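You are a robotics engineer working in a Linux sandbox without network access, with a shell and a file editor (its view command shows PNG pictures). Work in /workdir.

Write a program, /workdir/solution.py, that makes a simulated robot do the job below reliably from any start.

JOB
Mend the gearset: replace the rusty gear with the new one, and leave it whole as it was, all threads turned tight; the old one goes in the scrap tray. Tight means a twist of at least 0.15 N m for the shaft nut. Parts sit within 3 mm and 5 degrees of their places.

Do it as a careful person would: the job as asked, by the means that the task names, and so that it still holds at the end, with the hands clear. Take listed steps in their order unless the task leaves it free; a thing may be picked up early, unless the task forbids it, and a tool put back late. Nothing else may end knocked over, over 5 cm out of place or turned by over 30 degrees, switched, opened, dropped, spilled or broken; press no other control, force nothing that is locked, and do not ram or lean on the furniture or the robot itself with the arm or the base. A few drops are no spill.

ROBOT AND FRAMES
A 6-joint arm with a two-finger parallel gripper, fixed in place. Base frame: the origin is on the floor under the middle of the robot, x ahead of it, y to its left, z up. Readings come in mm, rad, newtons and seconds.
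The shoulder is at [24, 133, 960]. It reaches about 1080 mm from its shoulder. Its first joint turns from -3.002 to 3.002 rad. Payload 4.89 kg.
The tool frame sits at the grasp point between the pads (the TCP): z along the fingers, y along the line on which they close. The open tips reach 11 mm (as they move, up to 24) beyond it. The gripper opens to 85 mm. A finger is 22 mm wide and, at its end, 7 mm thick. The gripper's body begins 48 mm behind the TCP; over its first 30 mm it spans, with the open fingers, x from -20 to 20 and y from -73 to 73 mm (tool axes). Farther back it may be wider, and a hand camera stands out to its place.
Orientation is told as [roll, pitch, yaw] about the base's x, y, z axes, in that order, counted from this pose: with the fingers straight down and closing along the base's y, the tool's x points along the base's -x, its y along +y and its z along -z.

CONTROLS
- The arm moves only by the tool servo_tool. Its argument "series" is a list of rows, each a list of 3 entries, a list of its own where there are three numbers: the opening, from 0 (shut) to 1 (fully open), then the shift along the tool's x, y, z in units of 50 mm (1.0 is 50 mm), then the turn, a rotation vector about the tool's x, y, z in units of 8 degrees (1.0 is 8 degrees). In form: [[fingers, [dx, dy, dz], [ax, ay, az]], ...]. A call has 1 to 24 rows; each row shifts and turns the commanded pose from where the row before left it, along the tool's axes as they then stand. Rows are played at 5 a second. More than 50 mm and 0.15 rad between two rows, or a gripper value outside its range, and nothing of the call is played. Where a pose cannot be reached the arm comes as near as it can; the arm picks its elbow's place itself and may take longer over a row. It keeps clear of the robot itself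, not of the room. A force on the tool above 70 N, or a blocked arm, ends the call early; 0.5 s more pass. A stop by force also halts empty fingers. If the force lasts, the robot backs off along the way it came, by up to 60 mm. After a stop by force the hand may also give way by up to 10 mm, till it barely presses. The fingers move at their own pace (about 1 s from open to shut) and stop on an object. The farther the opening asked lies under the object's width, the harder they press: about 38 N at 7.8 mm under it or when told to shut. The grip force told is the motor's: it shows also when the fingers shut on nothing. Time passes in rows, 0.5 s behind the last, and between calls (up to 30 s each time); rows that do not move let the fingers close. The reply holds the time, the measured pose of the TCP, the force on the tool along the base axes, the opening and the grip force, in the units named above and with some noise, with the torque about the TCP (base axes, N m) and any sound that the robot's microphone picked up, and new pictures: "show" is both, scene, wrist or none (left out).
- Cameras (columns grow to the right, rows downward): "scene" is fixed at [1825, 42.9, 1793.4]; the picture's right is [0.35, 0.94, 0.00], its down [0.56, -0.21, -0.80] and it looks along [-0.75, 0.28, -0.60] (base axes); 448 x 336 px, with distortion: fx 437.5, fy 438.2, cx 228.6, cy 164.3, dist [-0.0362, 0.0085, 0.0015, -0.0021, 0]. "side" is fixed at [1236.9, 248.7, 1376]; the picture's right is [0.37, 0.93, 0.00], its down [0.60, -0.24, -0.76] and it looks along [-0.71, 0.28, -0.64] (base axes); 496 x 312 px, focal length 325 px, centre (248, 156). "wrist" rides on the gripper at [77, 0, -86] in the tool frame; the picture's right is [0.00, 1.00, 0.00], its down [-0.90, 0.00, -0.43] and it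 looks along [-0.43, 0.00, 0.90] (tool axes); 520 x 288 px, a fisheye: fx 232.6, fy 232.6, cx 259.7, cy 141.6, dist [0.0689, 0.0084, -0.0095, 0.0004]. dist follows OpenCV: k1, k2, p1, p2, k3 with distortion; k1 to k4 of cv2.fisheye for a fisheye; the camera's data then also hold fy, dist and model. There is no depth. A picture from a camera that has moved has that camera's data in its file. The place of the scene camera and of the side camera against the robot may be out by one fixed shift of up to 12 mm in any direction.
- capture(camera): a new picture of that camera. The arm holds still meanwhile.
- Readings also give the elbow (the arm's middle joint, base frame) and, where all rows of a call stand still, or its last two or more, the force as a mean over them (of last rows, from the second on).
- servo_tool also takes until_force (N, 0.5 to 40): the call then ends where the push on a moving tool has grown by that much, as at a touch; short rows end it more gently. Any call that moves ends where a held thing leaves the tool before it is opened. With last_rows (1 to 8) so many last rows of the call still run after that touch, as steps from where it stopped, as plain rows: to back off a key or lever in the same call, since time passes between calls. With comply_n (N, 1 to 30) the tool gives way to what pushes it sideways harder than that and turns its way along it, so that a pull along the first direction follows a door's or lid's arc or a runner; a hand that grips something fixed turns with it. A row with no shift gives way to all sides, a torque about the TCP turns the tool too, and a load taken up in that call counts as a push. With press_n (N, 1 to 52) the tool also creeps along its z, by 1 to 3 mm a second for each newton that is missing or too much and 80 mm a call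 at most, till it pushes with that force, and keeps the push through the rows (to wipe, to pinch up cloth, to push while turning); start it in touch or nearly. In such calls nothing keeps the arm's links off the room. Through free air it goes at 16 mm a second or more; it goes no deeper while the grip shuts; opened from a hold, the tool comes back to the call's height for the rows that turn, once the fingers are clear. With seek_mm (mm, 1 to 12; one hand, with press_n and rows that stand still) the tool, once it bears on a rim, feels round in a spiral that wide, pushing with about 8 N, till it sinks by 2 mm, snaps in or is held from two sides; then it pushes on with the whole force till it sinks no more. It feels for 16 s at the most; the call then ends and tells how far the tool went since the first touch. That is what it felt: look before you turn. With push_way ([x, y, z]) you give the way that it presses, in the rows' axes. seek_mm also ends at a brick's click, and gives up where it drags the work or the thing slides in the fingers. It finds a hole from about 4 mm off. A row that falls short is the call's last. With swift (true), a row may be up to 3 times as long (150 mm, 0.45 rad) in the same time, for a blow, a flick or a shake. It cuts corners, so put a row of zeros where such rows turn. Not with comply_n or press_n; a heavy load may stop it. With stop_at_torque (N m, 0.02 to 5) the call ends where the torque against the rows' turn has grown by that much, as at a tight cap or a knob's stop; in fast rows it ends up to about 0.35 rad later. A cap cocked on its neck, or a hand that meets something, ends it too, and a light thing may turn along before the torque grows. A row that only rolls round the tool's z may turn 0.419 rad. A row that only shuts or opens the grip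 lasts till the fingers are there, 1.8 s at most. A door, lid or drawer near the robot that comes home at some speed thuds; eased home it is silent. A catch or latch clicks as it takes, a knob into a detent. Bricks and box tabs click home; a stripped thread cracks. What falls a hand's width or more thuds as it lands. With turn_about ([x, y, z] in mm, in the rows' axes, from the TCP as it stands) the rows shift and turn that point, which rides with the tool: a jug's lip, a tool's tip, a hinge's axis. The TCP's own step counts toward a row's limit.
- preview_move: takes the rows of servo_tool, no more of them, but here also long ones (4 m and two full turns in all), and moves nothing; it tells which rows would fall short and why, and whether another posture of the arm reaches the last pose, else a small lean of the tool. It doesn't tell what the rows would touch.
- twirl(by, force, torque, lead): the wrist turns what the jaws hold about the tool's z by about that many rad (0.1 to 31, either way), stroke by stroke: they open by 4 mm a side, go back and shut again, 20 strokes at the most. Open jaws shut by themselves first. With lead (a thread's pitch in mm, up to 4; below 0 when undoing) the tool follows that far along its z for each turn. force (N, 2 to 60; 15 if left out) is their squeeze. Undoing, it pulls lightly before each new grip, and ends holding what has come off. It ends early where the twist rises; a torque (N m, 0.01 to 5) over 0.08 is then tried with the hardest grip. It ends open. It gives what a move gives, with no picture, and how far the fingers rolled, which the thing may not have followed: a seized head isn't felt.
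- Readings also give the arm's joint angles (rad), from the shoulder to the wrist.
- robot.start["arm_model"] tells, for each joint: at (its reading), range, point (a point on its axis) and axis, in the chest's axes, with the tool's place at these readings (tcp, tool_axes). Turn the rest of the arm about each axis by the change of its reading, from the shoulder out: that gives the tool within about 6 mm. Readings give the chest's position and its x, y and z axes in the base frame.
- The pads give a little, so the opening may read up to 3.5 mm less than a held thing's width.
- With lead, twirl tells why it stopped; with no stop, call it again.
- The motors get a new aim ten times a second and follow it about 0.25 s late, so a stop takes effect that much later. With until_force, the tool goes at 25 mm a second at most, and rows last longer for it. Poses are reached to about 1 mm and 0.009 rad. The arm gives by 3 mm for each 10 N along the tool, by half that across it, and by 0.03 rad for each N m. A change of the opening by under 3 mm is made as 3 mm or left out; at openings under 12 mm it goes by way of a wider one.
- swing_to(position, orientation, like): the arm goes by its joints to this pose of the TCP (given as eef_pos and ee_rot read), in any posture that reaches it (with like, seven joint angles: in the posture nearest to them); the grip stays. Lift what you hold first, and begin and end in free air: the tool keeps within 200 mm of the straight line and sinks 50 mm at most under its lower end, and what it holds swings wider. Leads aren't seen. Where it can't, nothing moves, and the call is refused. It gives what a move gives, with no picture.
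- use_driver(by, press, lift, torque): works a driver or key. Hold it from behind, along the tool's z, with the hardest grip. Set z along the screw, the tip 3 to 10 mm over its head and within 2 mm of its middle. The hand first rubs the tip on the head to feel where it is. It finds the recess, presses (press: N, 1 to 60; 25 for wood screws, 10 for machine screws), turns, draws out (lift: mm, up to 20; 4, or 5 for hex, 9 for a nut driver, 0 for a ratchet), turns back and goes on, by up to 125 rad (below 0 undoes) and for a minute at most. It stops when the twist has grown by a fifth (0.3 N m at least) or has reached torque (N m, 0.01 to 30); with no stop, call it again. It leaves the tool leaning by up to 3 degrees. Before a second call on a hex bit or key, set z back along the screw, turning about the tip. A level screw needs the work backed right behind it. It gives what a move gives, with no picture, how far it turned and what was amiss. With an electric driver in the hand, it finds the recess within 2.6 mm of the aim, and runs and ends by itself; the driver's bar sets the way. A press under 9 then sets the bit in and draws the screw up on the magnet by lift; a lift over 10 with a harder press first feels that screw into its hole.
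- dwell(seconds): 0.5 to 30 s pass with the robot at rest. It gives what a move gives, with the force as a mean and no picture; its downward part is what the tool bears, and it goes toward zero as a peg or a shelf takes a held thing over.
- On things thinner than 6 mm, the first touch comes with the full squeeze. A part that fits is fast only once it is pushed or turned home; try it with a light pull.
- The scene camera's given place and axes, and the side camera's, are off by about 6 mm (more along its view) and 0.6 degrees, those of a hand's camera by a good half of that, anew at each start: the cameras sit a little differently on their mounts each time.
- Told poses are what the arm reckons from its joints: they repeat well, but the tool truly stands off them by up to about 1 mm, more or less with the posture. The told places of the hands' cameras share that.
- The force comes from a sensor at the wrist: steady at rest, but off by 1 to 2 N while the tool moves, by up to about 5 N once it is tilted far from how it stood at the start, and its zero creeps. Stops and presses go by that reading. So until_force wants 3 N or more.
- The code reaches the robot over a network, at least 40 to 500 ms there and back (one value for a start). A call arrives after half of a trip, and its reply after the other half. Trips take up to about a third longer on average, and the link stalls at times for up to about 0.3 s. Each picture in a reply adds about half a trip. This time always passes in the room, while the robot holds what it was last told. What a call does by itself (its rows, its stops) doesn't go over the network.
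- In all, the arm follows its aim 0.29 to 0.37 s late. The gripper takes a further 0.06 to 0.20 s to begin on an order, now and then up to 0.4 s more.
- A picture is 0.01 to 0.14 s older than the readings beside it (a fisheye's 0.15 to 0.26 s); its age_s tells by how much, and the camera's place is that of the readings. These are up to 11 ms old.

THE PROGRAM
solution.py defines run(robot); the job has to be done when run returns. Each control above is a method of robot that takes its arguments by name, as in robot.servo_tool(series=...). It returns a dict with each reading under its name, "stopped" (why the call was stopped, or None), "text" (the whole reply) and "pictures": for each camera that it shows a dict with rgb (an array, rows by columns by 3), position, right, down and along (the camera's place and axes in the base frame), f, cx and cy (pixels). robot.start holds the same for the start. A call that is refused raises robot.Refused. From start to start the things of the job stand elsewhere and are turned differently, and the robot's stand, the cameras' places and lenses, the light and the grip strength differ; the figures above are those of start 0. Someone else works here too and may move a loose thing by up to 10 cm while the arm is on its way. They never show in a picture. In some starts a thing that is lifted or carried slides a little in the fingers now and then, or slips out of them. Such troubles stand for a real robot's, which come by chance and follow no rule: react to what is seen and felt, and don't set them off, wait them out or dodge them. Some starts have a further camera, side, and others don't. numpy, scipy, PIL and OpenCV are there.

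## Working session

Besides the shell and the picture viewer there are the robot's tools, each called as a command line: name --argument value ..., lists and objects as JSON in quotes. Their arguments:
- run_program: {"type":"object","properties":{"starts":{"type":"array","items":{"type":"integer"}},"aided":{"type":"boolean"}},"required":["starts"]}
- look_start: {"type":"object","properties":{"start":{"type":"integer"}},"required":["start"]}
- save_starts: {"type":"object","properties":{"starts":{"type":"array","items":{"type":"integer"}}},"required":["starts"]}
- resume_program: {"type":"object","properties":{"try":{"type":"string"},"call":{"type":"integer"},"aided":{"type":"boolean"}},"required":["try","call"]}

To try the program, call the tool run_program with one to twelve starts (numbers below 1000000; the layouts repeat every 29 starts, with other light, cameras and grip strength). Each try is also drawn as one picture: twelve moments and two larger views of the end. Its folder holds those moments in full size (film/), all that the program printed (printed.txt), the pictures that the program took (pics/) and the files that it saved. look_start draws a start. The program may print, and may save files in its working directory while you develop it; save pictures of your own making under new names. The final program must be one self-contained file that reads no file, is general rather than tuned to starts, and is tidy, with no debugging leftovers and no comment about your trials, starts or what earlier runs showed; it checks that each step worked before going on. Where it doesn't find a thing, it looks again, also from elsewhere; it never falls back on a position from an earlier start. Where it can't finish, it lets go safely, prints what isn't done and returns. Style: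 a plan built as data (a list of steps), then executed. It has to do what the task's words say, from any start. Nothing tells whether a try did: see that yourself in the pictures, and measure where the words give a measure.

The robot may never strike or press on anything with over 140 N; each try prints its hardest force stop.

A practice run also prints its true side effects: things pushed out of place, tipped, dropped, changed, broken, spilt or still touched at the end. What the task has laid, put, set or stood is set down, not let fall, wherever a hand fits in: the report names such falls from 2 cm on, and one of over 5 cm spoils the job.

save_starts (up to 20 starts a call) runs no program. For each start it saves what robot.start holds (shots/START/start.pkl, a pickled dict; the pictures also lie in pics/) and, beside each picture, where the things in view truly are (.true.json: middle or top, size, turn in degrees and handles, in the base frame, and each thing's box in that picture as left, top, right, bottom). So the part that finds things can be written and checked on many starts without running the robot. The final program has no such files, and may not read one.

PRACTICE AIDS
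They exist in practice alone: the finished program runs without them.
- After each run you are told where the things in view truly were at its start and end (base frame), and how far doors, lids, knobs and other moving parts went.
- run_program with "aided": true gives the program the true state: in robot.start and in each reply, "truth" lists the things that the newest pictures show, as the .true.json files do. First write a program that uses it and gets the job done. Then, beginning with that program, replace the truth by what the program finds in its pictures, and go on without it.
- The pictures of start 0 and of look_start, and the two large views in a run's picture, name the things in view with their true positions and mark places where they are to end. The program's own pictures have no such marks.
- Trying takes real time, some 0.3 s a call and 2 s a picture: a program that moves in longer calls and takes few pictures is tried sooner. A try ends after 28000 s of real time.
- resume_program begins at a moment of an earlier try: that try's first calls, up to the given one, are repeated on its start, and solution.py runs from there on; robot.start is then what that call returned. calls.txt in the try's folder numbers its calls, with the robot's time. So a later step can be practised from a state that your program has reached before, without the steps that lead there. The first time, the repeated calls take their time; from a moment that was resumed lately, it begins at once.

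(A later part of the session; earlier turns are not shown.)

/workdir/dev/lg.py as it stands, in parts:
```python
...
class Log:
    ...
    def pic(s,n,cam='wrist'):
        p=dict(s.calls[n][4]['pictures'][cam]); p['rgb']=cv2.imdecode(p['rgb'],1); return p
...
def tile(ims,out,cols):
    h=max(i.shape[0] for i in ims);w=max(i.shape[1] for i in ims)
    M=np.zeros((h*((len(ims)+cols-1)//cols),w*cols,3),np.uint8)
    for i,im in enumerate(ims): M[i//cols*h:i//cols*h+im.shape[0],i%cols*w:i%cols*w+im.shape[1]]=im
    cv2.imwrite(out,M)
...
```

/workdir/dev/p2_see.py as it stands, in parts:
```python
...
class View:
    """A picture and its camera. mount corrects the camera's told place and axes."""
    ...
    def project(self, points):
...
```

```bash
cd /workdir/dev; cat p2b_parts.py; cat p3_job.py
```

```text
# ---------------------------------------------------------------------------------------------
# Finding parts
# ---------------------------------------------------------------------------------------------

def colour_match(values, colour):
    """How well tones, taken against the bench's, match a part's colour: 0 to 1."""
    light, red, blue = np.moveaxis(values, -1, 0)
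    vivid, hue = np.hypot(red, blue), np.degrees(np.arctan2(-blue, red))
    if colour == "black":
        return np.maximum(ramp(-light, 0.15, 0.35) * ramp(blue, 0.04, 0.12), ramp(-light, 0.8, 1.1)) * ramp(vivid, 0.4, 0.28)
    if colour == "steel":
        return ramp(blue, 0.01, 0.08) * ramp(light, -0.7, -0.4) * ramp(vivid, 0.35, 0.25)
    middle, within, faint, full = {"brass": (95, 28, 0.05, 0.25), "rust": (49, 10, 0.15, 0.45),
                                   "red": (15, 20, 0.08, 0.35), "blue": (-115, 20, 0.25, 0.55)}[colour]
    return ramp(vivid, faint, full) * ramp(abs(hue - middle), within + 10, within)


def circle(radius, count=24, x=0.0):
    angles = 2 * np.pi * np.arange(count) / count
    return np.column_stack([x + radius * np.cos(angles), radius * np.sin(angles), np.zeros(count)])


def outlines(shape):
    """The part as upright columns: outline, and lower and upper height from its middle."""
    low, high = -shape.height / 2, shape.height / 2
    if shape is NUT:
        corners = circle(shape.width / 2, 6) @ rot_z(QUARTER)
        hexagon = np.concatenate([np.linspace(a, b, 3, endpoint=False)
                                  for a, b in zip(corners, np.roll(corners, -1, 0))])
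        return [(circle(shape.radius), low, low + NUT_FLANGE), (hexagon, low + NUT_FLANGE, high)]
    if shape is BRIDGE:
        angles = np.radians(np.linspace(-133, 133, 13))
        eye = [(SHAFT_OFFSET + 15 * np.cos(a), 15 * np.sin(a), 0.0) for a in angles]
        half = np.array(eye + [(x, shape.width / 2, 0.0) for x in (9, 3, -3, -9)])
        return [(np.concatenate([half, -half]), low, high)]
    return [(circle(shape.radius + 0.2), low, high)]


@lru_cache
def edge_model(shape):
    """Short pieces of a part's edges: middle, run, the normals of the two faces that meet there,
    the way out of the part's colour, and the size of the lesser face."""
    pieces = []

    def pieces_of(outline):
        for a, b in zip(outline, np.roll(outline, -1, 0)):
            yield (a + b) / 2, b - a, np.cross(b - a, UP) / np.linalg.norm(b - a)

    for outline, low, high in outlines(shape):
        sides, thin = list(pieces_of(outline)), high - low < 3
        for (middle, run, wall), (_, _, next_wall) in zip(sides, sides[1:] + sides[:1]):
            top = 0.35 * UP + wall if thin else UP
            pieces.append((middle + high * UP, run, top, wall, UP + wall, high - low))
            if low == -shape.height / 2:
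                pieces.append((middle + low * UP, run, -UP, wall, wall - UP, high - low))
            size = 10.0 if wall @ next_wall < 0.7 else 0.0
            for z in (0.75 * low + 0.25 * high, 0.25 * low + 0.75 * high):
                pieces.append((middle + run / 2 + z * UP, (high - low) / 2 * UP, wall, next_wall,
                               wall + next_wall, size))
    holes = (-SHAFT_OFFSET, SHAFT_OFFSET) if shape is BRIDGE else (0.0,)
    marks = [(circle(shape.bore + 0.15, 16, x), -1) for x in holes]
    if shape.band:
        inward = -1 if shape is BEARING else 1
        marks += [(circle(shape.band[0] + 0.1), inward), (circle(shape.band[1] + 0.1), -inward)]
    for outline, way in marks:
        for middle, run, wall in pieces_of(outline):
            pieces += [(middle + face * shape.height / 2, run, face, 0 * UP, way * wall, 0.0) for face in (UP, -UP)]
    return [np.array(column, np.float32) for column in zip(*pieces)]


class Closeup:
    """A picture redrawn about one place as by a plain camera that looks straight at it. For each
    pixel and direction it holds how much that looks like an edge of the part."""

    CELL = 0.3
    WAYS = 16

    def __init__(self, view, place, shape):
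        self.place = view.place
        self.distance = np.linalg.norm(place - view.place)
        ahead = (place - view.place) / self.distance
        right = np.cross(view.axes[:, 1], ahead)
        right /= np.linalg.norm(right)
        self.axes = np.column_stack([right, np.cross(ahead, right), ahead])
        plane = grid((0, 0, 0), (shape.radius + 20,) * 2, self.CELL)
        rgb, seen = view.sample(place + plane @ self.axes.T, cv2.INTER_CUBIC)
        values = (tones(np.maximum(rgb, 0)) - view.bench).astype(np.float32)
        layers = np.dstack([values, colour_match(values, shape.colour).astype(np.float32)])
        angles = 2 * np.pi * np.arange(self.WAYS) / self.WAYS
        self.sharp = np.zeros((self.WAYS, *seen.shape), np.float32)
        for width, share in ((0.4, 0.7), (1.3, 0.3)):
            smooth = cv2.GaussianBlur(layers, (0, 0), width / self.CELL)
            down, across = np.multiply(np.gradient(smooth, axis=(0, 1)), 2.5 * np.hypot(width, 0.6) / self.CELL)
            whole = np.linalg.norm(np.hypot(down, across)[..., :3], axis=-1) + 1e-6
            for way, angle in enumerate(angles):
                step = np.float32(np.cos(angle)) * across + np.float32(np.sin(angle)) * down
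                edge = whole / (whole + 0.15) * (np.linalg.norm(step[..., :3], axis=-1) / whole) ** 4
                self.sharp[way] += share * (0.55 * edge - 0.45 * np.clip(step[..., 3], -1.0, 0.5))
        self.sharp = np.where(seen, self.sharp - 0.15, 0.0).astype(np.float32)
        disc = cv2.getStructuringElement(cv2.MORPH_ELLIPSE, (9, 9))
        self.wide = np.array([cv2.GaussianBlur(cv2.dilate(layer, disc), (0, 0), 4.0) for layer in self.sharp])

    def support(self, shape, centres, axes, sharp):
        """For many poses of the part: how much of its edges the picture bears out, and how much
        of them should show, both in mm."""
        middles, runs, first, second, outs, sizes = edge_model(shape)
        turns = (self.axes.T @ axes).astype(np.float32)
        shifts = ((centres - self.place) @ self.axes).astype(np.float32)
        eyes = -np.einsum("ni,nij->nj", shifts, turns)
        a, b = ((eyes @ face.T - (face * middles).sum(1)) / self.distance for face in (first, second))
        shows = np.where((a > 0) != (b > 0), 1.0, 0.7 * ramp(np.minimum(a, b) * sizes, 1.5, 3.0))
        x, y, z = np.moveaxis(turns @ middles.T + shifts[..., None], 1, 0)
        run_x, run_y = np.moveaxis(turns[:, :2] @ runs.T, 1, 0)
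        out_x, out_y = np.moveaxis(turns[:, :2] @ outs.T, 1, 0)
        angle = np.arctan2(-run_x, run_y) + np.pi * (run_y * out_x < run_x * out_y)
        table = self.sharp if sharp else self.wide
        half = table.shape[1] // 2
        column, row = (np.clip(np.rint(half + v / z * (self.distance / self.CELL)), 0, 2 * half).astype(int)
                       for v in (x, y))
        lengths = shows * np.hypot(run_x, run_y)
        way = np.rint(angle * self.WAYS / (2 * np.pi)).astype(int) % self.WAYS
        return (lengths * table[way, row, column]).sum(1), lengths.sum(1)


Sighting = namedtuple("Sighting", "centre axes quality")


def refine(closeups, shape, centres, axes, shift, turn, rounds, sharp=True):
    """Improve each of several poses by random steps that shrink. shift and turn: the size of the
    first steps along and about x, y and z. Gives the poses, the best first, and its quality."""
    chance, count, kin = np.random.default_rng(0), len(centres), max(12, 120 // len(centres))
    for scale in np.geomspace(1.0, 0.15, rounds):
        steps = chance.normal(size=(count, kin, 6)) * scale * np.r_[shift, turn]
        steps[:, 0] = 0.0
        turns = Rotation.from_rotvec(steps[..., 3:].reshape(-1, 3)).as_matrix()
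        centres = (centres[:, None] + steps[..., :3]).reshape(-1, 3)
        axes = turns @ np.repeat(axes, kin, 0)
        scores, lengths = np.sum([c.support(shape, centres, axes, sharp) for c in closeups], 0)
        best = scores.reshape(count, kin).argmax(1) + kin * np.arange(count)
        best = best[np.argsort(-scores[best])]
        centres, axes = centres[best], axes[best]
    return centres, axes, scores[best[0]] / lengths[best[0]]


def fit_part(closeups, shape, place):
    """The pose near a place, in any posture, that the pictures bear out best."""
    postures = [(0, 0, spin) for spin in (0, 30, 60, 90, 120, 150)] + [(0, 180, 0), (0, 180, 30)]
    postures += [(way, tilt, spin) for way in range(0, 360, 30) for tilt, spin in ((30, 0), (60, 90), (90, 0), (90, 90), (135, 0))]
    axes = Rotation.from_euler("ZYZ", postures, degrees=True).as_matrix()
    centres = np.tile(place, (len(axes), 1))
    centres, axes, _ = refine(closeups, shape, centres, axes, (4, 4, 4), (0.1, 0.1, 0.2), 10, sharp=False)
    centres, axes, _ = refine(closeups, shape, centres[:24], axes[:24], (1.5, 1.5, 2), (0.15, 0.15, 0.25), 14)
    centres, axes, quality = refine(closeups, shape, centres[:4], axes[:4], (0.5, 0.5, 0.8), (0.06, 0.06, 0.1), 14)
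    return Sighting(centres[0], axes[0], quality)


def fit_flat(closeups, shape, centre):
    """The best pose of the part lying flat with its middle at the given height."""
    axes = np.array([rot_z(spin) for spin in np.radians(np.arange(0, 180, 22.5))])
    centres, axes, _ = refine(closeups, shape, np.tile(centre, (8, 1)), axes, (1.5, 1.5, 0), (0, 0, 0.2), 8)
    centres, axes, quality = refine(closeups, shape, centres[:2], axes[:2], (0.3, 0.3, 0), (0, 0, 0.04), 8)
    return Sighting(centres[0], axes[0], quality)


def tooth_angle(views, shape, centre):
    """The direction in which one tooth of a gear that lies flat points."""
    angles = np.linspace(0, 2 * np.pi, 360, endpoint=False)
    ring = centre + circle(shape.radius + 0.2, 360)[None] + shape.height / 2 * UP
    wave = 0.0
    for view in views:
        rgb, seen = view.sample(ring)
        light = tones(rgb)[0, :, 0]
        bright = 1 if shape.colour == "steel" else -1
        wave += bright * np.sum(seen[0] * (light - light.mean()) * np.exp(1j * shape.fold * angles))
    return np.angle(wave) / shape.fold

# ---------------------------------------------------------------------------------------------
# The steps
# ---------------------------------------------------------------------------------------------

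class Job:
    TRIES = 7
    OVERVIEWS = [(0, -170), (0, -30), (-250, -170), (-250, -10), (250, -170), (250, -30)]
    CLOSE_VIEWS = [((0, -45), QUARTER), ((80, -45), QUARTER), ((-80, -45), QUARTER),
                   ((-80, 0), 0.0), ((-80, -60), 0.0), ((0, 45), -QUARTER)]

    def __init__(self, robot):
        self.robot = robot
        self.arm = Arm(robot)
        self.parts = {name: Part(name, *rest) for name, *rest in PARTS}
        self.parts["new gear"].on_shaft = False
        self.mount = np.zeros(6)
        self.bench = Bench()
        self.rusty_side = None
        self.tray = None
        self.free_force = np.zeros(3)

    def do(self, action, name):
        """Do one step of the plan, trying again where it goes wrong."""
        part = self.parts.get(name)
        for _ in range(self.TRIES):
            try:
                return getattr(self, action)(*([part] if part else []))
            except Trouble as trouble:
                print(f"{action} {name or ''}: {trouble}")
                self.recover(part, trouble)
        raise Unfinished("it went wrong too often")

    def recover(self, part, trouble):
        try:
            if self.arm.held is not None:
                self.lay_aside(self.arm.held)
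            else:
                self.clear_off()
        except Trouble as more:
            print(f"  and then: {more}")
            self.clear_off()

    def clear_off(self):
        if self.rusty_side is not None:
            self.arm.rise(TRAVEL, slowly=10)

    # Looking -----------------------------------------------------------------------------------

    def look(self):
        arm = self.arm
        view = View(arm.picture(), arm.frame, self.mount)
        view.hide_hand(arm.measured(), arm.opening, arm.held and arm.held.shape)
        return view

    def go(self, goal):
        """Travel to a pose by the first way that keeps clear of what stands on the bench."""
        arm = self.arm
        arm.rise(min(TRAVEL, goal.place[2]))
        start = arm.aim
        room_at = self.bench.clearance(max(arm.jaws, arm.opening))
        front = [Pose((p.place[0], min(p.place[1], -20.0), p.place[2]), p.yaw, p.lean) for p in (start, goal)]
        top = max(HIGH, start.place[2], goal.place[2])
        enough = min(15.0, room_at(start), room_at(goal)) - 3
        for via in ([], front, [start.at(top), goal.at(top)]):
            stops = [start, *via, goal]
            if all(room_at(pose) > enough for a, b in zip(stops, stops[1:]) for pose in arm.line(a, b, 15.0)):
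                break
        arm.travel(goal, via)

    def look_at(self, place, ahead=15.0, height=TRAVEL):
        """A picture from nearly straight above a place."""
        room_at = self.bench.clearance(max(self.arm.jaws, self.arm.opening))
        choices = []
        for rise in (0.0, 90.0, 180.0):
            for back in (0.0, 40.0, 80.0):
                for yaw in np.radians(np.arange(-180, 181, 30)):
                    eye = at_height(place, height + rise - CAMERA[2]) - (ahead + back) * rot_z(yaw)[:, 0]
                    pose = camera_pose(eye, yaw)
                    if self.arm.reaches(pose) and room_at(pose) > 12:
                        choices.append((rise + 2 * back + 10 * abs(yaw), pose))
        if not choices:
            raise Trouble("no pose to look from")
        self.go(min(choices, key=lambda choice: choice[0])[1])
        view = self.look()
        self.bench.update(view)
        return view

    def overview(self, x, y):
        """A picture from high up, from as near to this place as the arm gets."""
        pose = camera_pose((x, y, HIGH - CAMERA[2]), QUARTER)
        for _ in range(30):
            if self.arm.reaches(pose):
                break
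            inward = -10 if np.hypot(*self.arm.frame.base(pose.place)[:2]) > 550 else 10
            pose = Pose(pose.place + inward * self.arm.outward(pose.place), pose.yaw)
        self.go(pose)
        view = self.look()
        self.bench.update(view)
        return view

    # The survey --------------------------------------------------------------------------------

    def plate_sightings(self):
        """Pictures in which to search for the gearset: the first ones, then from other places."""
        arm, start = self.arm, self.robot.start["pictures"]
        yield list(start.values())
        for turn in np.radians([0, 45, 90, 45, 0, -45, -90]):
            arm.travel(Pose(arm.shoulder + rot_z(turn) @ [480.0, 0.0, 140.0], turn))
            yield [arm.picture(camera) for camera in start]

    def survey(self):
        arm = self.arm
        arm.use_frame(Frame())
        self.rusty_side = None
        arm.rise(USUAL_BENCH + HIGH + 10)
< truncated lines 293-309 >
...ef centre_on_plate(self, place, yaw):
        """Look at the supposed plate from above, and take its frame if it is the plate."""
        arm = self.arm
        bearing = np.arctan2(*(place - arm.shoulder)[1::-1])
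        arm.use_frame(Frame(place, bearing - QUARTER + wrap(yaw - bearing + QUARTER, np.pi)))
        arm.travel(camera_pose((0.0, -90.0, HIGH - CAMERA[2]), QUARTER))
        view = self.look()
        score, place, yaw = max((find_plate(view, (0.0, 0.0, z), 200.0, 2.5, np.radians(np.arange(-12, 13, 2)))
                                 for z in (-45, -30, -15, 0, 15, 30, 45)), key=lambda found: found[0])
        if score > 0.55:
            arm.use_frame(Frame(arm.frame.base(place), arm.frame.yaw + yaw))
        return score > 0.55

    def calibrate(self):
        """Measure the gearset's frame and the camera's mount, and see which gear is rusty."""
        arm = self.arm
        pictures = [(arm.picture(), arm.measured())]
        lift = 0.0
        for place, yaw in self.CLOSE_VIEWS:
            pose = camera_pose(at_height(place, TRAVEL + 20 - CAMERA[2]), yaw)
            if arm.reaches(pose):
                arm.travel(pose)
                pictures.append((arm.picture(), arm.measured()))
        views = []
        for picture, pose in pictures:
            views.append(View(picture, arm.frame))
            views[-1].hide_hand(pose, FULL)
        plate, _, scatter, share = fit_plate(views, np.zeros(4), 30.0)
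        if scatter > 0.6 or share < 0.4:
            raise Trouble("the base plate's edges do not fit")
        redness = [np.mean([self.redness(view, plate, side) for view in views]) for side in (-1, 1)]
        side = 1 if redness[1] > redness[0] else -1
        if abs(redness[1] - redness[0]) < 0.05:
            raise Trouble("neither gear looks rusty")

        nut = plate[:3] + rot_z(plate[3]) @ [side * SHAFT_OFFSET, 0.0, STACK_TOP]
        arm.jaws = 0.0
        arm.travel(Pose(nut + [0.0, 0.0, tip_reach(0) + 18], plate[3]))
        if not arm.feel(nut[2] + tip_reach(0) - 18, force=4.0, step=1.5):
            raise Trouble("the nut was not felt where it was seen")
        arm.rest()
        plate[2] = arm.height - tip_reach(0) - STACK_TOP
        arm.rise(plate[2] + TRAVEL, slowly=6)
        arm.travel(arm.aim)
        plate, self.mount, scatter, share = fit_plate(views, plate, 0.01)
        arm.use_frame(Frame(arm.frame.base(plate[:3]), arm.frame.yaw + plate[3]))
        arm.set_jaws(FULL)
        self.rusty_side = side
        self.note("calib", frame=(arm.frame.origin, arm.frame.yaw), mount=self.mount, scatter=scatter, share=share, redness=redness)

    @staticmethod
    def redness(view, plate, side):
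        """How red the rim of the lowest gear on one shaft is."""
        angles = np.linspace(0, 2 * np.pi, 48)
        rim = np.array([[(side * SHAFT_OFFSET + 25 * np.cos(a), 25 * np.sin(a), z) for a in angles] for z in (36, 41)])
        rgb, _ = view.sample(plate[:3] + rim @ rot_z(plate[3]).T)
        return float(np.mean(ramp(tones(rgb)[..., 1] - bench_tones(tones(view.rgb))[1], 0.1, 0.3)))

    # Handling ----------------------------------------------------------------------------------

    def seat_pose(self, part):
        """The tool's pose with the part held on its seat."""
        x = part.shaft * self.rusty_side * SHAFT_OFFSET
        return Pose((x, 0.0, part.seat + grip_height(part.shape)))

    def close_on(self, part, pose):
        """Come down around a part and grip it."""
        arm = self.arm
        arm.jaws = part.shape.width + 14
        self.go(pose.at(TRAVEL))
        self.check("above", part)
        arm.feel(pose.place[2] + part.shape.height + 8, step=20.0)
        self.check("near", part)
        if arm.feel(pose.place[2]):
            raise Trouble(f"something is in the fingers' way at the {part.name}")
        arm.rest()
        self.free_force = arm.force
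        if not arm.grip(part):
            arm.release(part.shape.width + 14)
            return False
        self.check("gripped", part)
        return True

    def unscrew(self, nut):
        arm = self.arm
        pose = self.seat_pose(nut)
        arm.jaws = nut.shape.width + 16
        self.go(pose.at(TRAVEL))
        if arm.feel(pose.place[2]):
            raise Trouble(f"something is in the fingers' way at the {nut.name}")
        for _ in range(8):
            end = arm.twirl(by=-31, lead=-PITCH)
            if "come off" in end:
                arm.held, arm.jaws = nut, nut.shape.width - 9
                return True
            if "nothing" in end:
                arm.release(nut.shape.width + 16)
                return False
        arm.release(nut.shape.width + 16)
        raise Trouble(f"the {nut.name} does not come off")

    def grasp_pose(self, shape, place, yaws):
        """The pose with the most room in which to hold a part at a place, and that room."""
        room_at = self.bench.clearance(shape.width + 14, (place, shape.radius + 7))
        choices = []
        for cost, yaw in yaws:
            pose = Pose(place + [0.0, 0.0, grip_height(shape)], yaw)
            if self.arm.reaches(pose) and self.arm.reaches(pose.at(TRAVEL)):
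                room = min(room_at(pose.at(z)) for z in (pose.place[2], pose.place[2] + 40, TRAVEL))
                choices.append((min(room, 12.0) - cost, room, pose))
        if not choices:
            return None, 0.0
        _, room, pose = max(choices, key=lambda choice: choice[0])
        return pose, room

    def pick_up(self, part):
        """Get the part into the hand from wherever it is, and lift it clear."""
        arm, shape = self.arm, part.shape
        if part.on_shaft:
            part.place = at_height(self.seat_pose(part).place, 0.0)
            found = self.unscrew(part) if shape is NUT else self.close_on(part, self.seat_pose(part))
            if not found:
                part.on_shaft = False
                raise Trouble(f"the {part.name} is not on its shaft")
        else:
            self.locate(part)
            if part.on_shaft:
                return self.pick_up(part)
            step = 2 * np.pi / (shape.fold or 24)
            first = wrap(part.turn, step) if shape.fold else 0.0
            yaws = [(abs(yaw), yaw) for yaw in first + step * np.arange(-14, 15)]
            pose, _ = self.grasp_pose(shape, part.place, yaws)
            if pose is None:
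                raise Unfinished(f"the {part.name} is out of reach")
            if not self.close_on(part, pose):
                raise Trouble(f"the {part.name} was not where it was seen")
        part.place = at_height(arm.aim.place, 0.0)
        if part.on_shaft and shape is not NUT:
            if not self.slide(SHAFT_TOP + grip_height(shape) + 3, 1.5):
                arm.release(shape.width + 14)
                raise Trouble(f"the {part.name} sticks on its shaft")
        part.on_shaft = False
        arm.rise(TRAVEL, slowly=12)
        self.check("lifted", part)

    def set_down(self, pose, gap):
        """Lower the held part till it rests, and let go. Tells whether it came to rest about
        where the pose says; if not, it is still held."""
        arm = self.arm
        part, z = arm.held, pose.place[2]
        self.go(pose.at(TRAVEL))
        self.check("over spot", part)
        touched = arm.feel(z + 14, step=20.0) or arm.feel(z - 9, force=4.0, step=2.0)
        if not touched or arm.height > z + 9:
            arm.rise(TRAVEL)
            return False
        self.check("down", part)
        part.place, part.turn = at_height(arm.aim.place, z - grip_height(part.shape)), arm.aim.yaw
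        arm.release(part.shape.width + gap)
        arm.rise(TRAVEL, slowly=6)
        return True

    def lay_aside(self, part):
        """Set the held part down on a free spot of the bench."""
        self.arm.rise(TRAVEL, slowly=12)
        for _ in range(4):
            for spot in self.bench.free_spots(part.shape):
                yaws = [(2 * abs(yaw), yaw) for yaw in np.radians([0] if part.shape is BRIDGE else [0, 30, -30, 60, 90])]
                pose, room = self.grasp_pose(part.shape, spot, yaws)
                if room > 6:
                    break
            else:
                break
            if self.set_down(pose, 10):
                self.locate(part)
                return
            self.bench.busy |= np.hypot(self.bench.x - spot[0], self.bench.y - spot[1]) < part.shape.radius + 10
        raise Unfinished(f"there is no free spot for the {part.name}")

    def slide(self, z, margin):
        """Slide the held part along its shaft to within a margin of the height z. Where it binds,
        give way to the side and twist it to and fro. Tells whether it got there."""
        arm = self.arm
        way = np.sign(z - arm.height)
        swings = [0.0] if arm.held.shape is BRIDGE else [0.0, 0.3, -0.3, 0.3, 0.0]
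        idle = 0
        while arm.feel(z, force=8.0, step=2.5) and abs(z - arm.height) > margin:
            arm.rest()
            before = arm.height
            aside = np.clip(0.15 * (arm.force - self.free_force), -1.0, 1.0)
            place = at_height(arm.aim.place + aside, before + 4.0 * way)
            stops = [arm.aim] + [Pose(place, arm.aim.yaw + swing) for swing in swings]
            arm.play([pose for a, b in zip(stops, stops[1:]) for pose in arm.line(a, b, 1.5)] + stops[-1:] * 3)
            self.note("bound", name=arm.held.name, before=before, after=arm.height, aside=aside, force=arm.force)
            idle += way * (arm.height - before) < 1.0
            arm.play([arm.aim.at(arm.height)] * 2)
            if idle > 3:
                return False
        return True

    def thread_on(self, part, margin):
        """Lower the held part over its shaft, to within a margin of its seat."""
        arm = self.arm
        pose = self.seat_pose(part)
        self.go(pose.at(TRAVEL))
        self.free_force = arm.force
        self.check("over shaft", part)
        tip = SHAFT_TOP + grip_height(part.shape)
        stopped = arm.feel(tip + 5, force=8.0, step=10.0)
        if part.shape is NUT:
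            good = not stopped and arm.feel(pose.place[2], force=6.0, step=2.0) and arm.height < pose.place[2] + margin
        else:
            good = not (stopped or arm.feel(tip - 6, force=6.0, step=2.0)) and self.slide(pose.place[2] - 3, margin + 3)
        arm.rest()
        self.check("slid", part)
        self.note("short", name=part.name, short=arm.height - pose.place[2])
        if not good:
            raise Trouble(f"the {part.name} stopped {arm.height - pose.place[2]:.1f} mm above its seat")
        part.on_shaft = True

    def press_home(self, part):
        """Press on the part with the fingertips, and feel whether its top is at the right height."""
        arm = self.arm
        opening = {BRIDGE: 0.0, BEARING: 21.0}.get(part.shape, 25.0)
        top = part.seat + part.shape.height + tip_reach(opening)
        arm.rise(top + 12)
        arm.set_jaws(opening)
        for force in (48.0 if part.shape is BEARING else None, 52.0, 52.0):
            touched = arm.feel(top - 4, force=4.0, step=1.5)
            if touched and force:
                self.note("pressed0", name=part.name, short=arm.height - top)
                arm.press(force)
                arm.rise(top + 6, slowly=10)
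                touched = arm.feel(top - 4, force=4.0, step=1.5)
            arm.rest()
            short = arm.height - top
            self.note("pressed", name=part.name, short=short)
            arm.rise(arm.height + 5, slowly=5)
            if not touched or short < 1.2:
                break
        if not touched or abs(short) > 1.5:
            raise Trouble(f"the {part.name} is not felt on its seat")

    # The steps of the plan ---------------------------------------------------------------------

    def take_off(self, part):
        if part.on_shaft:
            self.overview(*self.OVERVIEWS[0])
        else:
            self.locate(part)
        if part.on_shaft:
            self.pick_up(part)
            self.lay_aside(part)

    def scrap(self, part):
        arm = self.arm
        self.find_the_tray()
        self.pick_up(part)
        self.find_the_tray()
        place, yaw = self.tray
        room_at = self.bench.clearance(part.shape.width + 6, (place, 110))
        out = arm.outward(place)
        for lean in np.radians([0, 5, 10, 15, 20, 25, 30]):
            poses = [Pose(at_height(place, 0), yaw + QUARTER * turn, lean * np.cross(out, [0, 0, 1])[:2]) for turn in (1, -1)]
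            poses = [Pose(p.place - grip_height(part.shape) * p.axes[:, 2] + [0, 0, TRAY_FLOOR + part.shape.radius * np.sin(lean)], p.yaw, p.lean) for p in poses]
            poses = [p for p in poses if arm.reaches(p) and arm.reaches(p.at(TRAVEL))]
            if poses:
                break
        else:
            raise Unfinished("the scrap tray is out of reach")
        if not self.set_down(max(poses, key=lambda p: min(room_at(p), 15) - abs(p.yaw - 1)), 6):
            raise Trouble("the gear met something over the tray")
        self.locate(part)

    def put_on(self, part):
        self.pick_up(part)
        self.thread_on(part, 6.0 if part.shape is BEARING else 2.0)
        self.arm.release(part.shape.width + 10)
        self.press_home(part)
        self.arm.rise(TRAVEL)
        self.check("put on", part)

    def screw_on(self, nut):
        self.pick_up(nut)
        self.thread_on(nut, 10.0)
        self.turn_tight(nut)

    def turn_tight(self, nut):
        arm = self.arm
        for _ in range(6):
            end = arm.twirl(by=31, lead=PITCH, torque=NUT_TORQUE)
            self.note("twirl", end=end, short=arm.height - self.seat_pose(nut).place[2])
            if "nothing" in end:
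                nut.on_shaft = False
                raise Trouble(f"the {nut.name} is not on its shaft")
            if "torque asked" in end:
                break
        else:
            raise Trouble(f"the {nut.name} does not get tight")
        nut.turn = arm.aim.yaw
        arm.release(nut.shape.width + 12)
        arm.rise(TRAVEL, slowly=6)
        self.check("tight", nut)

    def tighten(self, nut):
        arm = self.arm
        pose = self.seat_pose(nut)
        arm.jaws = nut.shape.width + 14
        self.go(Pose(at_height(pose.place, TRAVEL), wrap(nut.turn, np.pi / 3)))
        if arm.feel(pose.place[2] + 0.5):
            raise Trouble(f"something is in the fingers' way at the {nut.name}")
        self.turn_tight(nut)

    def withdraw(self):
        self.arm.jaws = FULL
        self.overview(*self.OVERVIEWS[0])

    def note(self, *a, **k):
        pass

    def check(self, *a):
        pass


def run(robot):
    job = Job(robot)
    for number, (action, name) in enumerate(PLAN):
        try:
            job.note("step", action=action, name=name)
            job.do(action, name)
        except (Unfinished, Trouble, robot.Refused) as reason:
            print(f"Stopped at '{action} {name or ''}': {reason}")
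            return
    print("The gearset is mended.")
```

```bash
cd /workdir/dev; cat p8_truth.py p9_aid.py lg.py fit1.py crops.py; cut -c1-600 ../runs/016_start44/printed.txt | head -60
```

```text
TRUE = {'first nut': 'shaft nut', 'second nut': 'shaft nut', 'first bearing': 'ball bearing', 'second bearing': 'ball bearing', 'synchro ring': 'brass synchro ring'}
_Job2 = Job
class Job(_Job2):
    def check(self, tag, part):
        self.arm.play([self.arm.aim] * 2)
        self.look(); self.note('check', what=tag, name=part.name)
    def true(self, name):
        return [(self.arm.frame.local(t['centre']), np.radians(t['yaw']) - self.arm.frame.yaw, t) for t in self.robot.truth if t['name'] == TRUE.get(name, name)]
    def note_loose_things(self, view):
        for p, y, t in self.true('new gear'): self.parts['new gear'].place = at_height(p, 0)
        for p, y, t in self.true('scrap tray'): self.tray = (p, y)
    def find_the_tray(self):
        self.look_at(self.tray[0], ahead=35, height=TRAVEL + 80); self.note('traylook')
        for p, y, t in self.true('scrap tray'): self.tray = (p, wrap(y, np.pi))
    def mine(self, part):
        c = self.true(part.name)
        for o in self.parts.values():
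            if o is not part and o.shape is part.shape:
                q = self.seat_pose(o).place if o.on_shaft else o.place
                c = [x for x in c if apart(x[0], q) > 8]
        return min(c, key=lambda x: apart(x[0], part.place)) if c else None
    def locate(self, part):
        self.arm.jaws = FULL
        for i in range(6):
            self.look_at(part.place, ahead=35 if part.shape is BRIDGE else 15); self.note('locate', name=part.name)
            c = self.mine(part)
            if c is None:
                for xy in self.OVERVIEWS:
                    self.overview(*xy); self.note('search', name=part.name); c = self.mine(part)
                    if c: break
                else: raise Unfinished('lost ' + part.name)
            p, y, t = c
            moved = apart(p, part.place)
            part.place = at_height(p, t['foot_top_z'][0] - self.arm.frame.origin[2]); part.turn = y
            if apart(p, self.seat_pose(part).place) < 4 and p[2] > 25:
                part.on_shaft = True; print('  back on shaft', t); return
            if moved < 8: break
            print('  found', part.name, p.round(), 'moved', round(moved), 'tilt', t['tilt'])
        part.tilt = t['tilt']
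        if t['tilt'] > 8: print('  tilted', part.name, t['tilt'], p.round())
    def pick_up(self, part):
        if not part.on_shaft and getattr(part, 'tilt', 0) > 8:
            self.locate(part)
            if part.tilt > 8: raise Unfinished('tilted')
        return _Job2.pick_up(self, part)

# ======================= development only =======================
import pickle, traceback
LOG = []
class Spy:
    def __init__(s, r):
        s._r = r; s.start = r.start; s.Refused = r.Refused; s.n = 0; s.truth = r.start.get('truth', []); s.keep('start', {}, r.start)
    def keep(s, name, k, r):
        r = dict(r)
        if r.get('pictures'):
            r['pictures'] = {c: {**p, 'rgb': cv2.imencode('.png', p['rgb'])[1]} for c, p in r['pictures'].items()}
        LOG.append(('call', s.n, name, k, r))
    def __getattr__(s, name):
        def f(**k):
            r = getattr(s._r, name)(**k); s.n += 1; s.keep(name, k, r); s.truth = r.get('truth', []); return r
        return f
_Job = Job
class Job(_Job):
    def note(self, tag, **k):
        LOG.append(('note', self.robot.n, tag, k, self.arm.reply.get('t')))
    def look(self):
        v = _Job.look(self)
        self.note('look', pose=vars(self.arm.measured()), opening=self.arm.opening, held=self.arm.held and self.arm.held.name)
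        return v
    def recover(self, part, trouble):
        self.note('trouble', text=str(trouble), name=part and part.name)
        _Job.recover(self, part, trouble)
#AID
_run = run
def run(robot):
    try:
        _run(Spy(robot))
    except Exception:
        traceback.print_exc(); print(traceback.format_exc()[-900:])
    finally:
        pickle.dump(LOG, open('log.pkl', 'wb'))
import pickle,sys,glob,numpy as np,cv2
from core import *
TRUE = {'first nut': 'shaft nut', 'second nut': 'shaft nut', 'first bearing': 'ball bearing', 'second bearing': 'ball bearing', 'synchro ring': 'brass synchro ring'}
np.set_printoptions(precision=1,suppress=True,linewidth=220)
class Log:
    def __init__(s,run):
        s.dir=glob.glob(f'/workdir/runs/*{run}')[-1] if '/' not in run else run
        s.L=pickle.load(open(s.dir+'/log.pkl','rb'))
        s.calls={e[1]:e for e in s.L if e[0]=='call'}
        c=[e for e in s.L if e[0]=='note' and e[2]=='calib']
        s.F=Frame(*c[-1][3]['frame']) if c else Frame(); s.mount=c[-1][3]['mount'] if c else np.zeros(6); s.calib=c[-1][3] if c else None
        s.looks={e[1]:e[3] for e in s.L if e[0]=='note' and e[2]=='look'}
    def notes(s,tag): return [e for e in s.L if e[0]=='note' and e[2]==tag]
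    def pic(s,n,cam='wrist'):
        p=dict(s.calls[n][4]['pictures'][cam]); p['rgb']=cv2.imdecode(p['rgb'],1); return p
    def pose(s,n):
        p=s.looks[n]['pose']; return Pose(p['place'],p['yaw'],p['lean'])
    def view(s,n):
        v=View(s.pic(n),s.F,s.mount); l=s.looks[n]
        v.hide_hand(s.pose(n),l['opening'],l['held'] and {p[0]:p[1] for p in PARTS}[l['held']]); return v
    def true(s,n,name):
        return [(s.F.local(t['centre']),wrap(np.radians(t['yaw'])-s.F.yaw),t['tilt']) for t in s.calls[n][4].get('truth',[]) if t['name']==TRUE.get(name,name)]
    def show(s,a,b,name=None):
        for e in s.L:
            if not a<=e[1]<=b: continue
            if e[0]=='note':
                if e[2]!='look': print('   #',e[2],{k:(round(v,2) if isinstance(v,float) else v) for k,v in e[3].items()})
                continue
            _,n,f,k,r=e
            if f=='capture': print(n,'capture',[(p,round(np.degrees(y)),t) for p,y,t in s.true(n,name)] if name else ''); continue
            o={x:y for x,y in k.items() if x not in('series','show')}
            heard=[l for l in r['text'].split('\n') if l.startswith('heard')]
            print(n,f[:5],len(k.get('series',[])),o or '','t%.0f'%r['t'],s.F.local(r['eef_pos']),np.round(np.degrees(np.array(r['ee_rot'])-[0,0,s.F.yaw]),1),'F',np.array(r.get('mean force',r['force']))@s.F.axes,'op',r['opening'],r['grip_force'],(r['stopped'] or '')[:70],*heard,
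               *([(p,round(np.degrees(y)),t) for p,y,t in s.true(n,name)] if name else []))
    def montage(s,ns,out='../v/a.png',cols=4,scale=.9,crop=None):
        ims=[]
        for n in ns:
            im=s.pic(n)['rgb'][...,::-1]
            if crop: im=im[crop[1]:crop[3],crop[0]:crop[2]]
            im=cv2.resize(np.ascontiguousarray(im),None,fx=scale,fy=scale,interpolation=cv2.INTER_CUBIC); cv2.putText(im,str(n),(3,14),0,.5,(0,255,255)); ims.append(im)
        tile(ims,out,cols)
def tile(ims,out,cols):
    h=max(i.shape[0] for i in ims);w=max(i.shape[1] for i in ims)
    M=np.zeros((h*((len(ims)+cols-1)//cols),w*cols,3),np.uint8)
    for i,im in enumerate(ims): M[i//cols*h:i//cols*h+im.shape[0],i%cols*w:i%cols*w+im.shape[1]]=im
    cv2.imwrite(out,M)
if __name__=='__main__':
    g=Log(sys.argv[1])
    if len(sys.argv)==2:
        for e in g.L:
            if e[0]=='note' and e[2] not in('look','check','locate','search'): print(e[1],'t%.0f'%e[4],e[2],{k:(round(float(v),2) if isinstance(v,float) else v) for k,v in e[3].items()})
    else: g.show(int(sys.argv[2]),int(sys.argv[3]),sys.argv[4] if len(sys.argv)>4 else None)
from crops import *
import time
SH={p[0]:p[1] for p in PARTS}
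def draw(g,n,sh,S,half=None,size=160):
    v=g.view(n); c=v.project(S.centre); half=half or int(abs(v.project(S.centre+v.axes[:,0]*(sh.radius+6))-c).max()); sc=size/2/half
    im=g.pic(n)['rgb'][...,::-1]
    M=np.float32([[sc,0,half*sc-sc*c[0]],[0,sc,half*sc-sc*c[1]]])
    o=cv2.warpAffine(np.ascontiguousarray(im),M,(size,size),flags=cv2.INTER_CUBIC)
    m,r,f1,f2,_,sz=edge_model(sh); eye=(v.place-S.centre)@S.axes; d=np.linalg.norm(eye)
    a=((eye-m)*f1).sum(1)/d; b=((eye-m)*f2).sum(1)/d; vis=((a>0)!=(b>0))|(np.minimum(a,b)*sz>2)
    for p in (v.project(S.centre+m[vis]@S.axes.T)-c)*sc+size/2: cv2.circle(o,(int(p[0]*16),int(p[1]*16)),12,(0,255,0),-1,cv2.LINE_AA,4)
    cv2.putText(o,'%s:%d %.2f'%(g.dir[-2:],n,S.quality),(3,12),0,.4,(0,255,255)); return o
if __name__=='__main__':
  ims=[]; rng=np.random.default_rng(1); np.set_printoptions(precision=2)
  for s in map(int,sys.argv[1:]):
    g=Log('015_start%d'%s); L=g.notes('locate'); C=g.notes('check')
    for e in C:
        if e[3]['what']!='above': continue
        name=e[3]['name']; sh=SH[name]; l=[x for x in L if x[3]['name']==name and 0<e[1]-x[1]<5]
        if not l: continue
        ns=[l[-1][1],e[1]]; views=[g.view(n) for n in ns]
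        t=min(g.true(ns[0],name),key=lambda t:apart(t[0],g.pose(e[1]).place))
        t0=time.time(); guess=t[0]+rng.normal(size=3)*2.5
        cl=[Closeup(v,guess,sh) for v in views]; t1=time.time()
        S=fit_part(cl,sh,guess); t2=time.time()
        F=fit_flat(cl,sh,at_height(S.centre,sh.height/2))
        yaw=np.arctan2(F.axes[1,0],F.axes[0,0])
        if sh.kind=='gear': yaw=tooth_angle(views,sh,F.centre)-sh.phase*2*np.pi/sh.fold
        print(s,ns,'%-17s'%name,'err',S.centre-t[0],'tilt %3.0f/%3.0f'%(np.degrees(np.arccos(S.axes[2,2])),t[2]),'q %.2f'%S.quality,'| flat',(F.centre-t[0])[:2],'q %.2f'%F.quality,'yaw %.1f'%(np.degrees(wrap(yaw-t[1],2*np.pi/sh.fold)) if sh.fold else 0),'%.1fs %.1fs'%(t1-t0,t2-t1))
        ims+=[draw(g,n,sh,S) for n in ns]
  tile(ims[:64],'../v/a.png',8)
from lg import *
def crop(g,n,p,half=32,scale=5):
    v=g.view(n); c=v.project(np.array(p)); im=g.pic(n)['rgb'][...,::-1]
    M=np.float32([[scale,0,half*scale-scale*c[0]],[0,scale,half*scale-scale*c[1]]])
    o=cv2.warpAffine(np.ascontiguousarray(im),M,(2*half*scale,2*half*scale),flags=cv2.INTER_CUBIC)
    cv2.putText(o,'%s:%d'%(g.dir[-2:],n),(3,14),0,.5,(0,255,255)); return o
if __name__=='__main__':
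    ims=[]
    for s,ns,name,k in ((45,(505,520,522,525,528),'first bearing',0),(51,(463,465,468,471),'second bearing',1),(48,(77,79),'second nut',1),(48,(77,),'second nut',0)):
        g=Log('015_start%d'%s)
        for n in ns:
            if n in g.looks:
                t=g.true(n,name); ims.append(crop(g,n,t[k][0])); print(s,n,t[k])
    tile(ims,'../v/a.png',4)
    print([t for t in g.calls[77][4]['truth'] if 'nut' in t['name']])
{'at': [1.1945, -0.15551, 0.0, 1.83556, 1.67988, 1.56957, 1.19555], 'range': [[-2.96706, 2.96706], [-1.65806, 1.95477], [0.0, 0.0], [0.03491, 2.86234], [-1.15192, 4.76475], [-2.96706, 2.96706], [-3.05433, 3.05433]], 'point': [[60.0, 0.0, 0.0], [-68.3, 50.7, 0.0], [-68.3, 50.7, 0.0], [29.3, -58.7, 419.9], [172.5, 303.7, 377.1], [54.4, 350.4, 377.1], [91.0, 443.4, 277.1]], 'axis': [[0.0, 0.0, 1.0], [-0.9301, 0.3674, 0.0], [0.0, 0.0, 0.0], [-0.9301, 0.3674, 0.0], [0.9301, -0.3674, 0.0], [-0.3674, -0.9301, 0.0002], [-0.0012, 0.0002, -1.0]], 'slides': [False, False, False, False, False, False, Fals
{'stopped': None, 'text': 'every row is in reach', 'every row is in reach': '', 'truth': [{'name': 'small silver gear', 'centre': [465.0, 440.0, 753.0], 'size': [41.0, 41.0, 16.0], 'yaw': 0.0, 'tilt': 0, 'foot_top_z': [745.0, 761.0]}, {'name': 'new gear', 'centre': [263.0, 447.0, 728.0], 'size': [57.0, 57.0, 16.0], 'yaw': -30.0, 'tilt': 0, 'foot_top_z': [720.0, 736.0]}, {'name': 'brass synchro ring', 'centre': [415.0, 440.0, 767.0], 'size': [42.0, 42.0, 12.0], 'yaw': 0.0, 'tilt': 0, 'foot_top_z': [761.0, 773.0]}, {'name': 'large black gear', 'centre': [465.0, 440.0, 781.0], 'size': [55.0, 55.0
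{'stopped': None, 'text': 'every row is in reach', 'every row is in reach': '', 'truth': [{'name': 'small silver gear', 'centre': [465.0, 440.0, 753.0], 'size': [41.0, 41.0, 16.0], 'yaw': 0.0, 'tilt': 0, 'foot_top_z': [745.0, 761.0]}, {'name': 'new gear', 'centre': [263.0, 447.0, 728.0], 'size': [57.0, 57.0, 16.0], 'yaw': -30.0, 'tilt': 0, 'foot_top_z': [720.0, 736.0]}, {'name': 'brass synchro ring', 'centre': [415.0, 440.0, 767.0], 'size': [42.0, 42.0, 12.0], 'yaw': 0.0, 'tilt': 0, 'foot_top_z': [761.0, 773.0]}, {'name': 'large black gear', 'centre': [465.0, 440.0, 781.0], 'size': [55.0, 55.0
{'stopped': None, 'text': 'would fall short: row 1, 2 (row 1: joint 6 at its end (1 is at the shoulder); short by 2.0 mm and 0.925 rad; another posture of the arm reaches the last pose)', 'would fall short': 'row 1, 2 (row 1: joint 6 at its end (1 is at the shoulder); short by 2.0 mm and 0.925 rad; another posture of the arm reaches the last pose)', 'truth': [{'name': 'small silver gear', 'centre': [465.0, 440.0, 753.0], 'size': [41.0, 41.0, 16.0], 'yaw': 0.0, 'tilt': 0, 'foot_top_z': [745.0, 761.0]}, {'name': 'new gear', 'centre': [263.0, 447.0, 728.0], 'size': [57.0, 57.0, 16.0], 'yaw': -30.
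{'stopped': None, 'text': "would fall short: row 1 (row 1: the arm would meet the robot's body; short by 103.0 mm and 0.0 rad; no clear posture reaches the last pose from here; it does with the tool turned by [0.192, -0.192, 0.0] rad about the base axes)", 'would fall short': "row 1 (row 1: the arm would meet the robot's body; short by 103.0 mm and 0.0 rad; no clear posture reaches the last pose from here; it does with the tool turned by [0.192, -0.192, 0.0] rad about the base axes)", 'truth': [{'name': 'small silver gear', 'centre': [465.0, 440.0, 753.0], 'size': [41.0, 41.0, 16.0], 'yaw': 0.
{'stopped': None, 'text': 'every row is in reach', 'every row is in reach': '', 'truth': [{'name': 'small silver gear', 'centre': [465.0, 440.0, 753.0], 'size': [41.0, 41.0, 16.0], 'yaw': 0.0, 'tilt': 0, 'foot_top_z': [745.0, 761.0]}, {'name': 'new gear', 'centre': [263.0, 447.0, 728.0], 'size': [57.0, 57.0, 16.0], 'yaw': -30.0, 'tilt': 0, 'foot_top_z': [720.0, 736.0]}, {'name': 'brass synchro ring', 'centre': [415.0, 440.0, 767.0], 'size': [42.0, 42.0, 12.0], 'yaw': 0.0, 'tilt': 0, 'foot_top_z': [761.0, 773.0]}, {'name': 'large black gear', 'centre': [465.0, 440.0, 781.0], 'size': [55.0, 55.0
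```

```bash
cd /workdir/dev; sed -n 95,135p p3_job.py; sed -e "s/'truth': .*//" ../runs/016_start44/printed.txt | cut -c1-1100; cat ../solution.py | head -40
```

```text
            inward = -10 if np.hypot(*self.arm.frame.base(pose.place)[:2]) > 550 else 10
            pose = Pose(pose.place + inward * self.arm.outward(pose.place), pose.yaw)
        self.go(pose)
        view = self.look()
        self.bench.update(view)
        return view

    # The survey --------------------------------------------------------------------------------

    def plate_sightings(self):
        """Pictures in which to search for the gearset: the first ones, then from other places."""
        arm, start = self.arm, self.robot.start["pictures"]
        yield list(start.values())
        for turn in np.radians([0, 45, 90, 45, 0, -45, -90]):
            arm.travel(Pose(arm.shoulder + rot_z(turn) @ [480.0, 0.0, 140.0], turn))
            yield [arm.picture(camera) for camera in start]

    def survey(self):
        arm = self.arm
        arm.use_frame(Frame())
        self.rusty_side = None
        arm.rise(USUAL_BENCH + HIGH + 10)
        arm.set_jaws(FULL)
        for pictures in self.plate_sightings():
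            score, place, yaw = max((find_plate(View(picture, arm.frame), at_height(arm.shoulder, USUAL_BENCH),
                                                1000.0, 5.0, np.radians(np.arange(0, 180, 5)))
                                     for picture in pictures), key=lambda found: found[0])
            if score > 0.45 and self.centre_on_plate(place, yaw):
                break
            arm.use_frame(Frame())
        else:
            raise Unfinished("the gearset was not found")
        self.calibrate()
        for x, y in self.OVERVIEWS:
            view = self.overview(x, y)
            self.note_loose_things(view)
        self.bench.note_tall_things()

    def centre_on_plate(self, place, yaw):
        """Look at the supposed plate from above, and take its frame if it is the plate."""
        arm = self.arm
{'at': [1.1945, -0.15551, 0.0, 1.83556, 1.67988, 1.56957, 1.19555], 'range': [[-2.96706, 2.96706], [-1.65806, 1.95477], [0.0, 0.0], [0.03491, 2.86234], [-1.15192, 4.76475], [-2.96706, 2.96706], [-3.05433, 3.05433]], 'point': [[60.0, 0.0, 0.0], [-68.3, 50.7, 0.0], [-68.3, 50.7, 0.0], [29.3, -58.7, 419.9], [172.5, 303.7, 377.1], [54.4, 350.4, 377.1], [91.0, 443.4, 277.1]], 'axis': [[0.0, 0.0, 1.0], [-0.9301, 0.3674, 0.0], [0.0, 0.0, 0.0], [-0.9301, 0.3674, 0.0], [0.9301, -0.3674, 0.0], [-0.3674, -0.9301, 0.0002], [-0.0012, 0.0002, -1.0]], 'slides': [False, False, False, False, False, False, False], 'tcp': [90.8, 443.5, 135.1], 'tool_axes': [[-1.0, 0.001, 0.0012], [0.001, 1.0, 0.0002], [-0.0012, 0.0002, -1.0]]}
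{'stopped': None, 'text': 'every row is in reach', 'every row is in reach': '', 
{'stopped': None, 'text': 'every row is in reach', 'every row is in reach': '', 
{'stopped': None, 'text': 'would fall short: row 1, 2 (row 1: joint 6 at its end (1 is at the shoulder); short by 2.0 mm and 0.925 rad; another posture of the arm reaches the last pose)', 'would fall short': 'row 1, 2 (row 1: joint 6 at its end (1 is at the shoulder); short by 2.0 mm and 0.925 rad; another posture of the arm reaches the last pose)', 
{'stopped': None, 'text': "would fall short: row 1 (row 1: the arm would meet the robot's body; short by 103.0 mm and 0.0 rad; no clear posture reaches the last pose from here; it does with the tool turned by [0.192, -0.192, 0.0] rad about the base axes)", 'would fall short': "row 1 (row 1: the arm would meet the robot's body; short by 103.0 mm and 0.0 rad; no clear posture reaches the last pose from here; it does with the tool turned by [0.192, -0.192, 0.0] rad about the base axes)", 
{'stopped': None, 'text': 'every row is in reach', 'every row is in reach': '', 
def run(robot):
    print(robot.start['arm_model'])
    for rows in ([[1,[0,0,1],[0,0,0]]], [[1,[0,0,1],[0,0,0]],[1,[-14,0,0],[0,0,0]]], [[1,[0,0,0],[0,0,20]],[1,[0,0,0],[0,0,20]]],[[1,[0,-3,0],[0,0,0]]],[[1,[0,0,0],[11,0,0]]]):
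        r=robot.preview_move(series=rows); print({k:v for k,v in r.items() if k not in('pictures',)})
```

View /workdir/start0/pics/000_side.png

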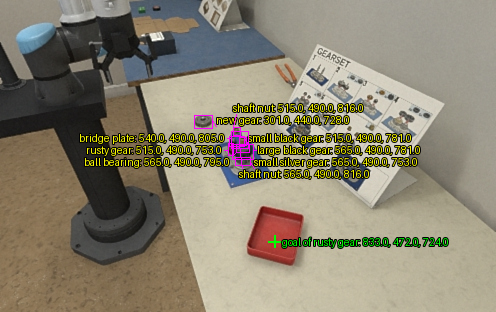

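```bash
cd /workdir/dev; cat > /tmp/h.py <<'E'
import sys; sys.path.insert(0,'/workdir/dev')
from crops import *
g=Log('015_start52')
print(sorted({t['name'] for e in g.calls.values() for t in e[4].get('truth',[])}))
ns=[n for n,e in g.calls.items() if e[2]=='capture'][:8]
print(ns)
ims=[]
for n in ns[2:8]:
    v=View(g.pic(n),g.F,g.mount); c=v.project(np.array([0,0,25.])); im=g.pic(n)['rgb'][...,::-1]; sc=2.4
    M=np.float32([[sc,0,280-sc*c[0]],[0,sc,230-sc*c[1]]])
    o=cv2.warpAffine(np.ascontiguousarray(im),M,(560,460),flags=cv2.INTER_CUBIC); cv2.putText(o,str(n)+str(v.place),(3,14),0,.5,(0,255,255)); ims.append(o)
tile(ims,'../v/a.png',3)
E
python3 /tmp/h.py
```

```text
['ball bearing', 'brass synchro ring', 'bridge plate', 'gear spacer', 'gearset leaflet', 'large black gear', 'new gear', 'rusty gear', 'scrap', 'scrap tray', 'shaft nut', 'small black gear', 'small silver gear', 'water pump pliers']
[3, 4, 7, 9, 11, 13, 15, 18]
```

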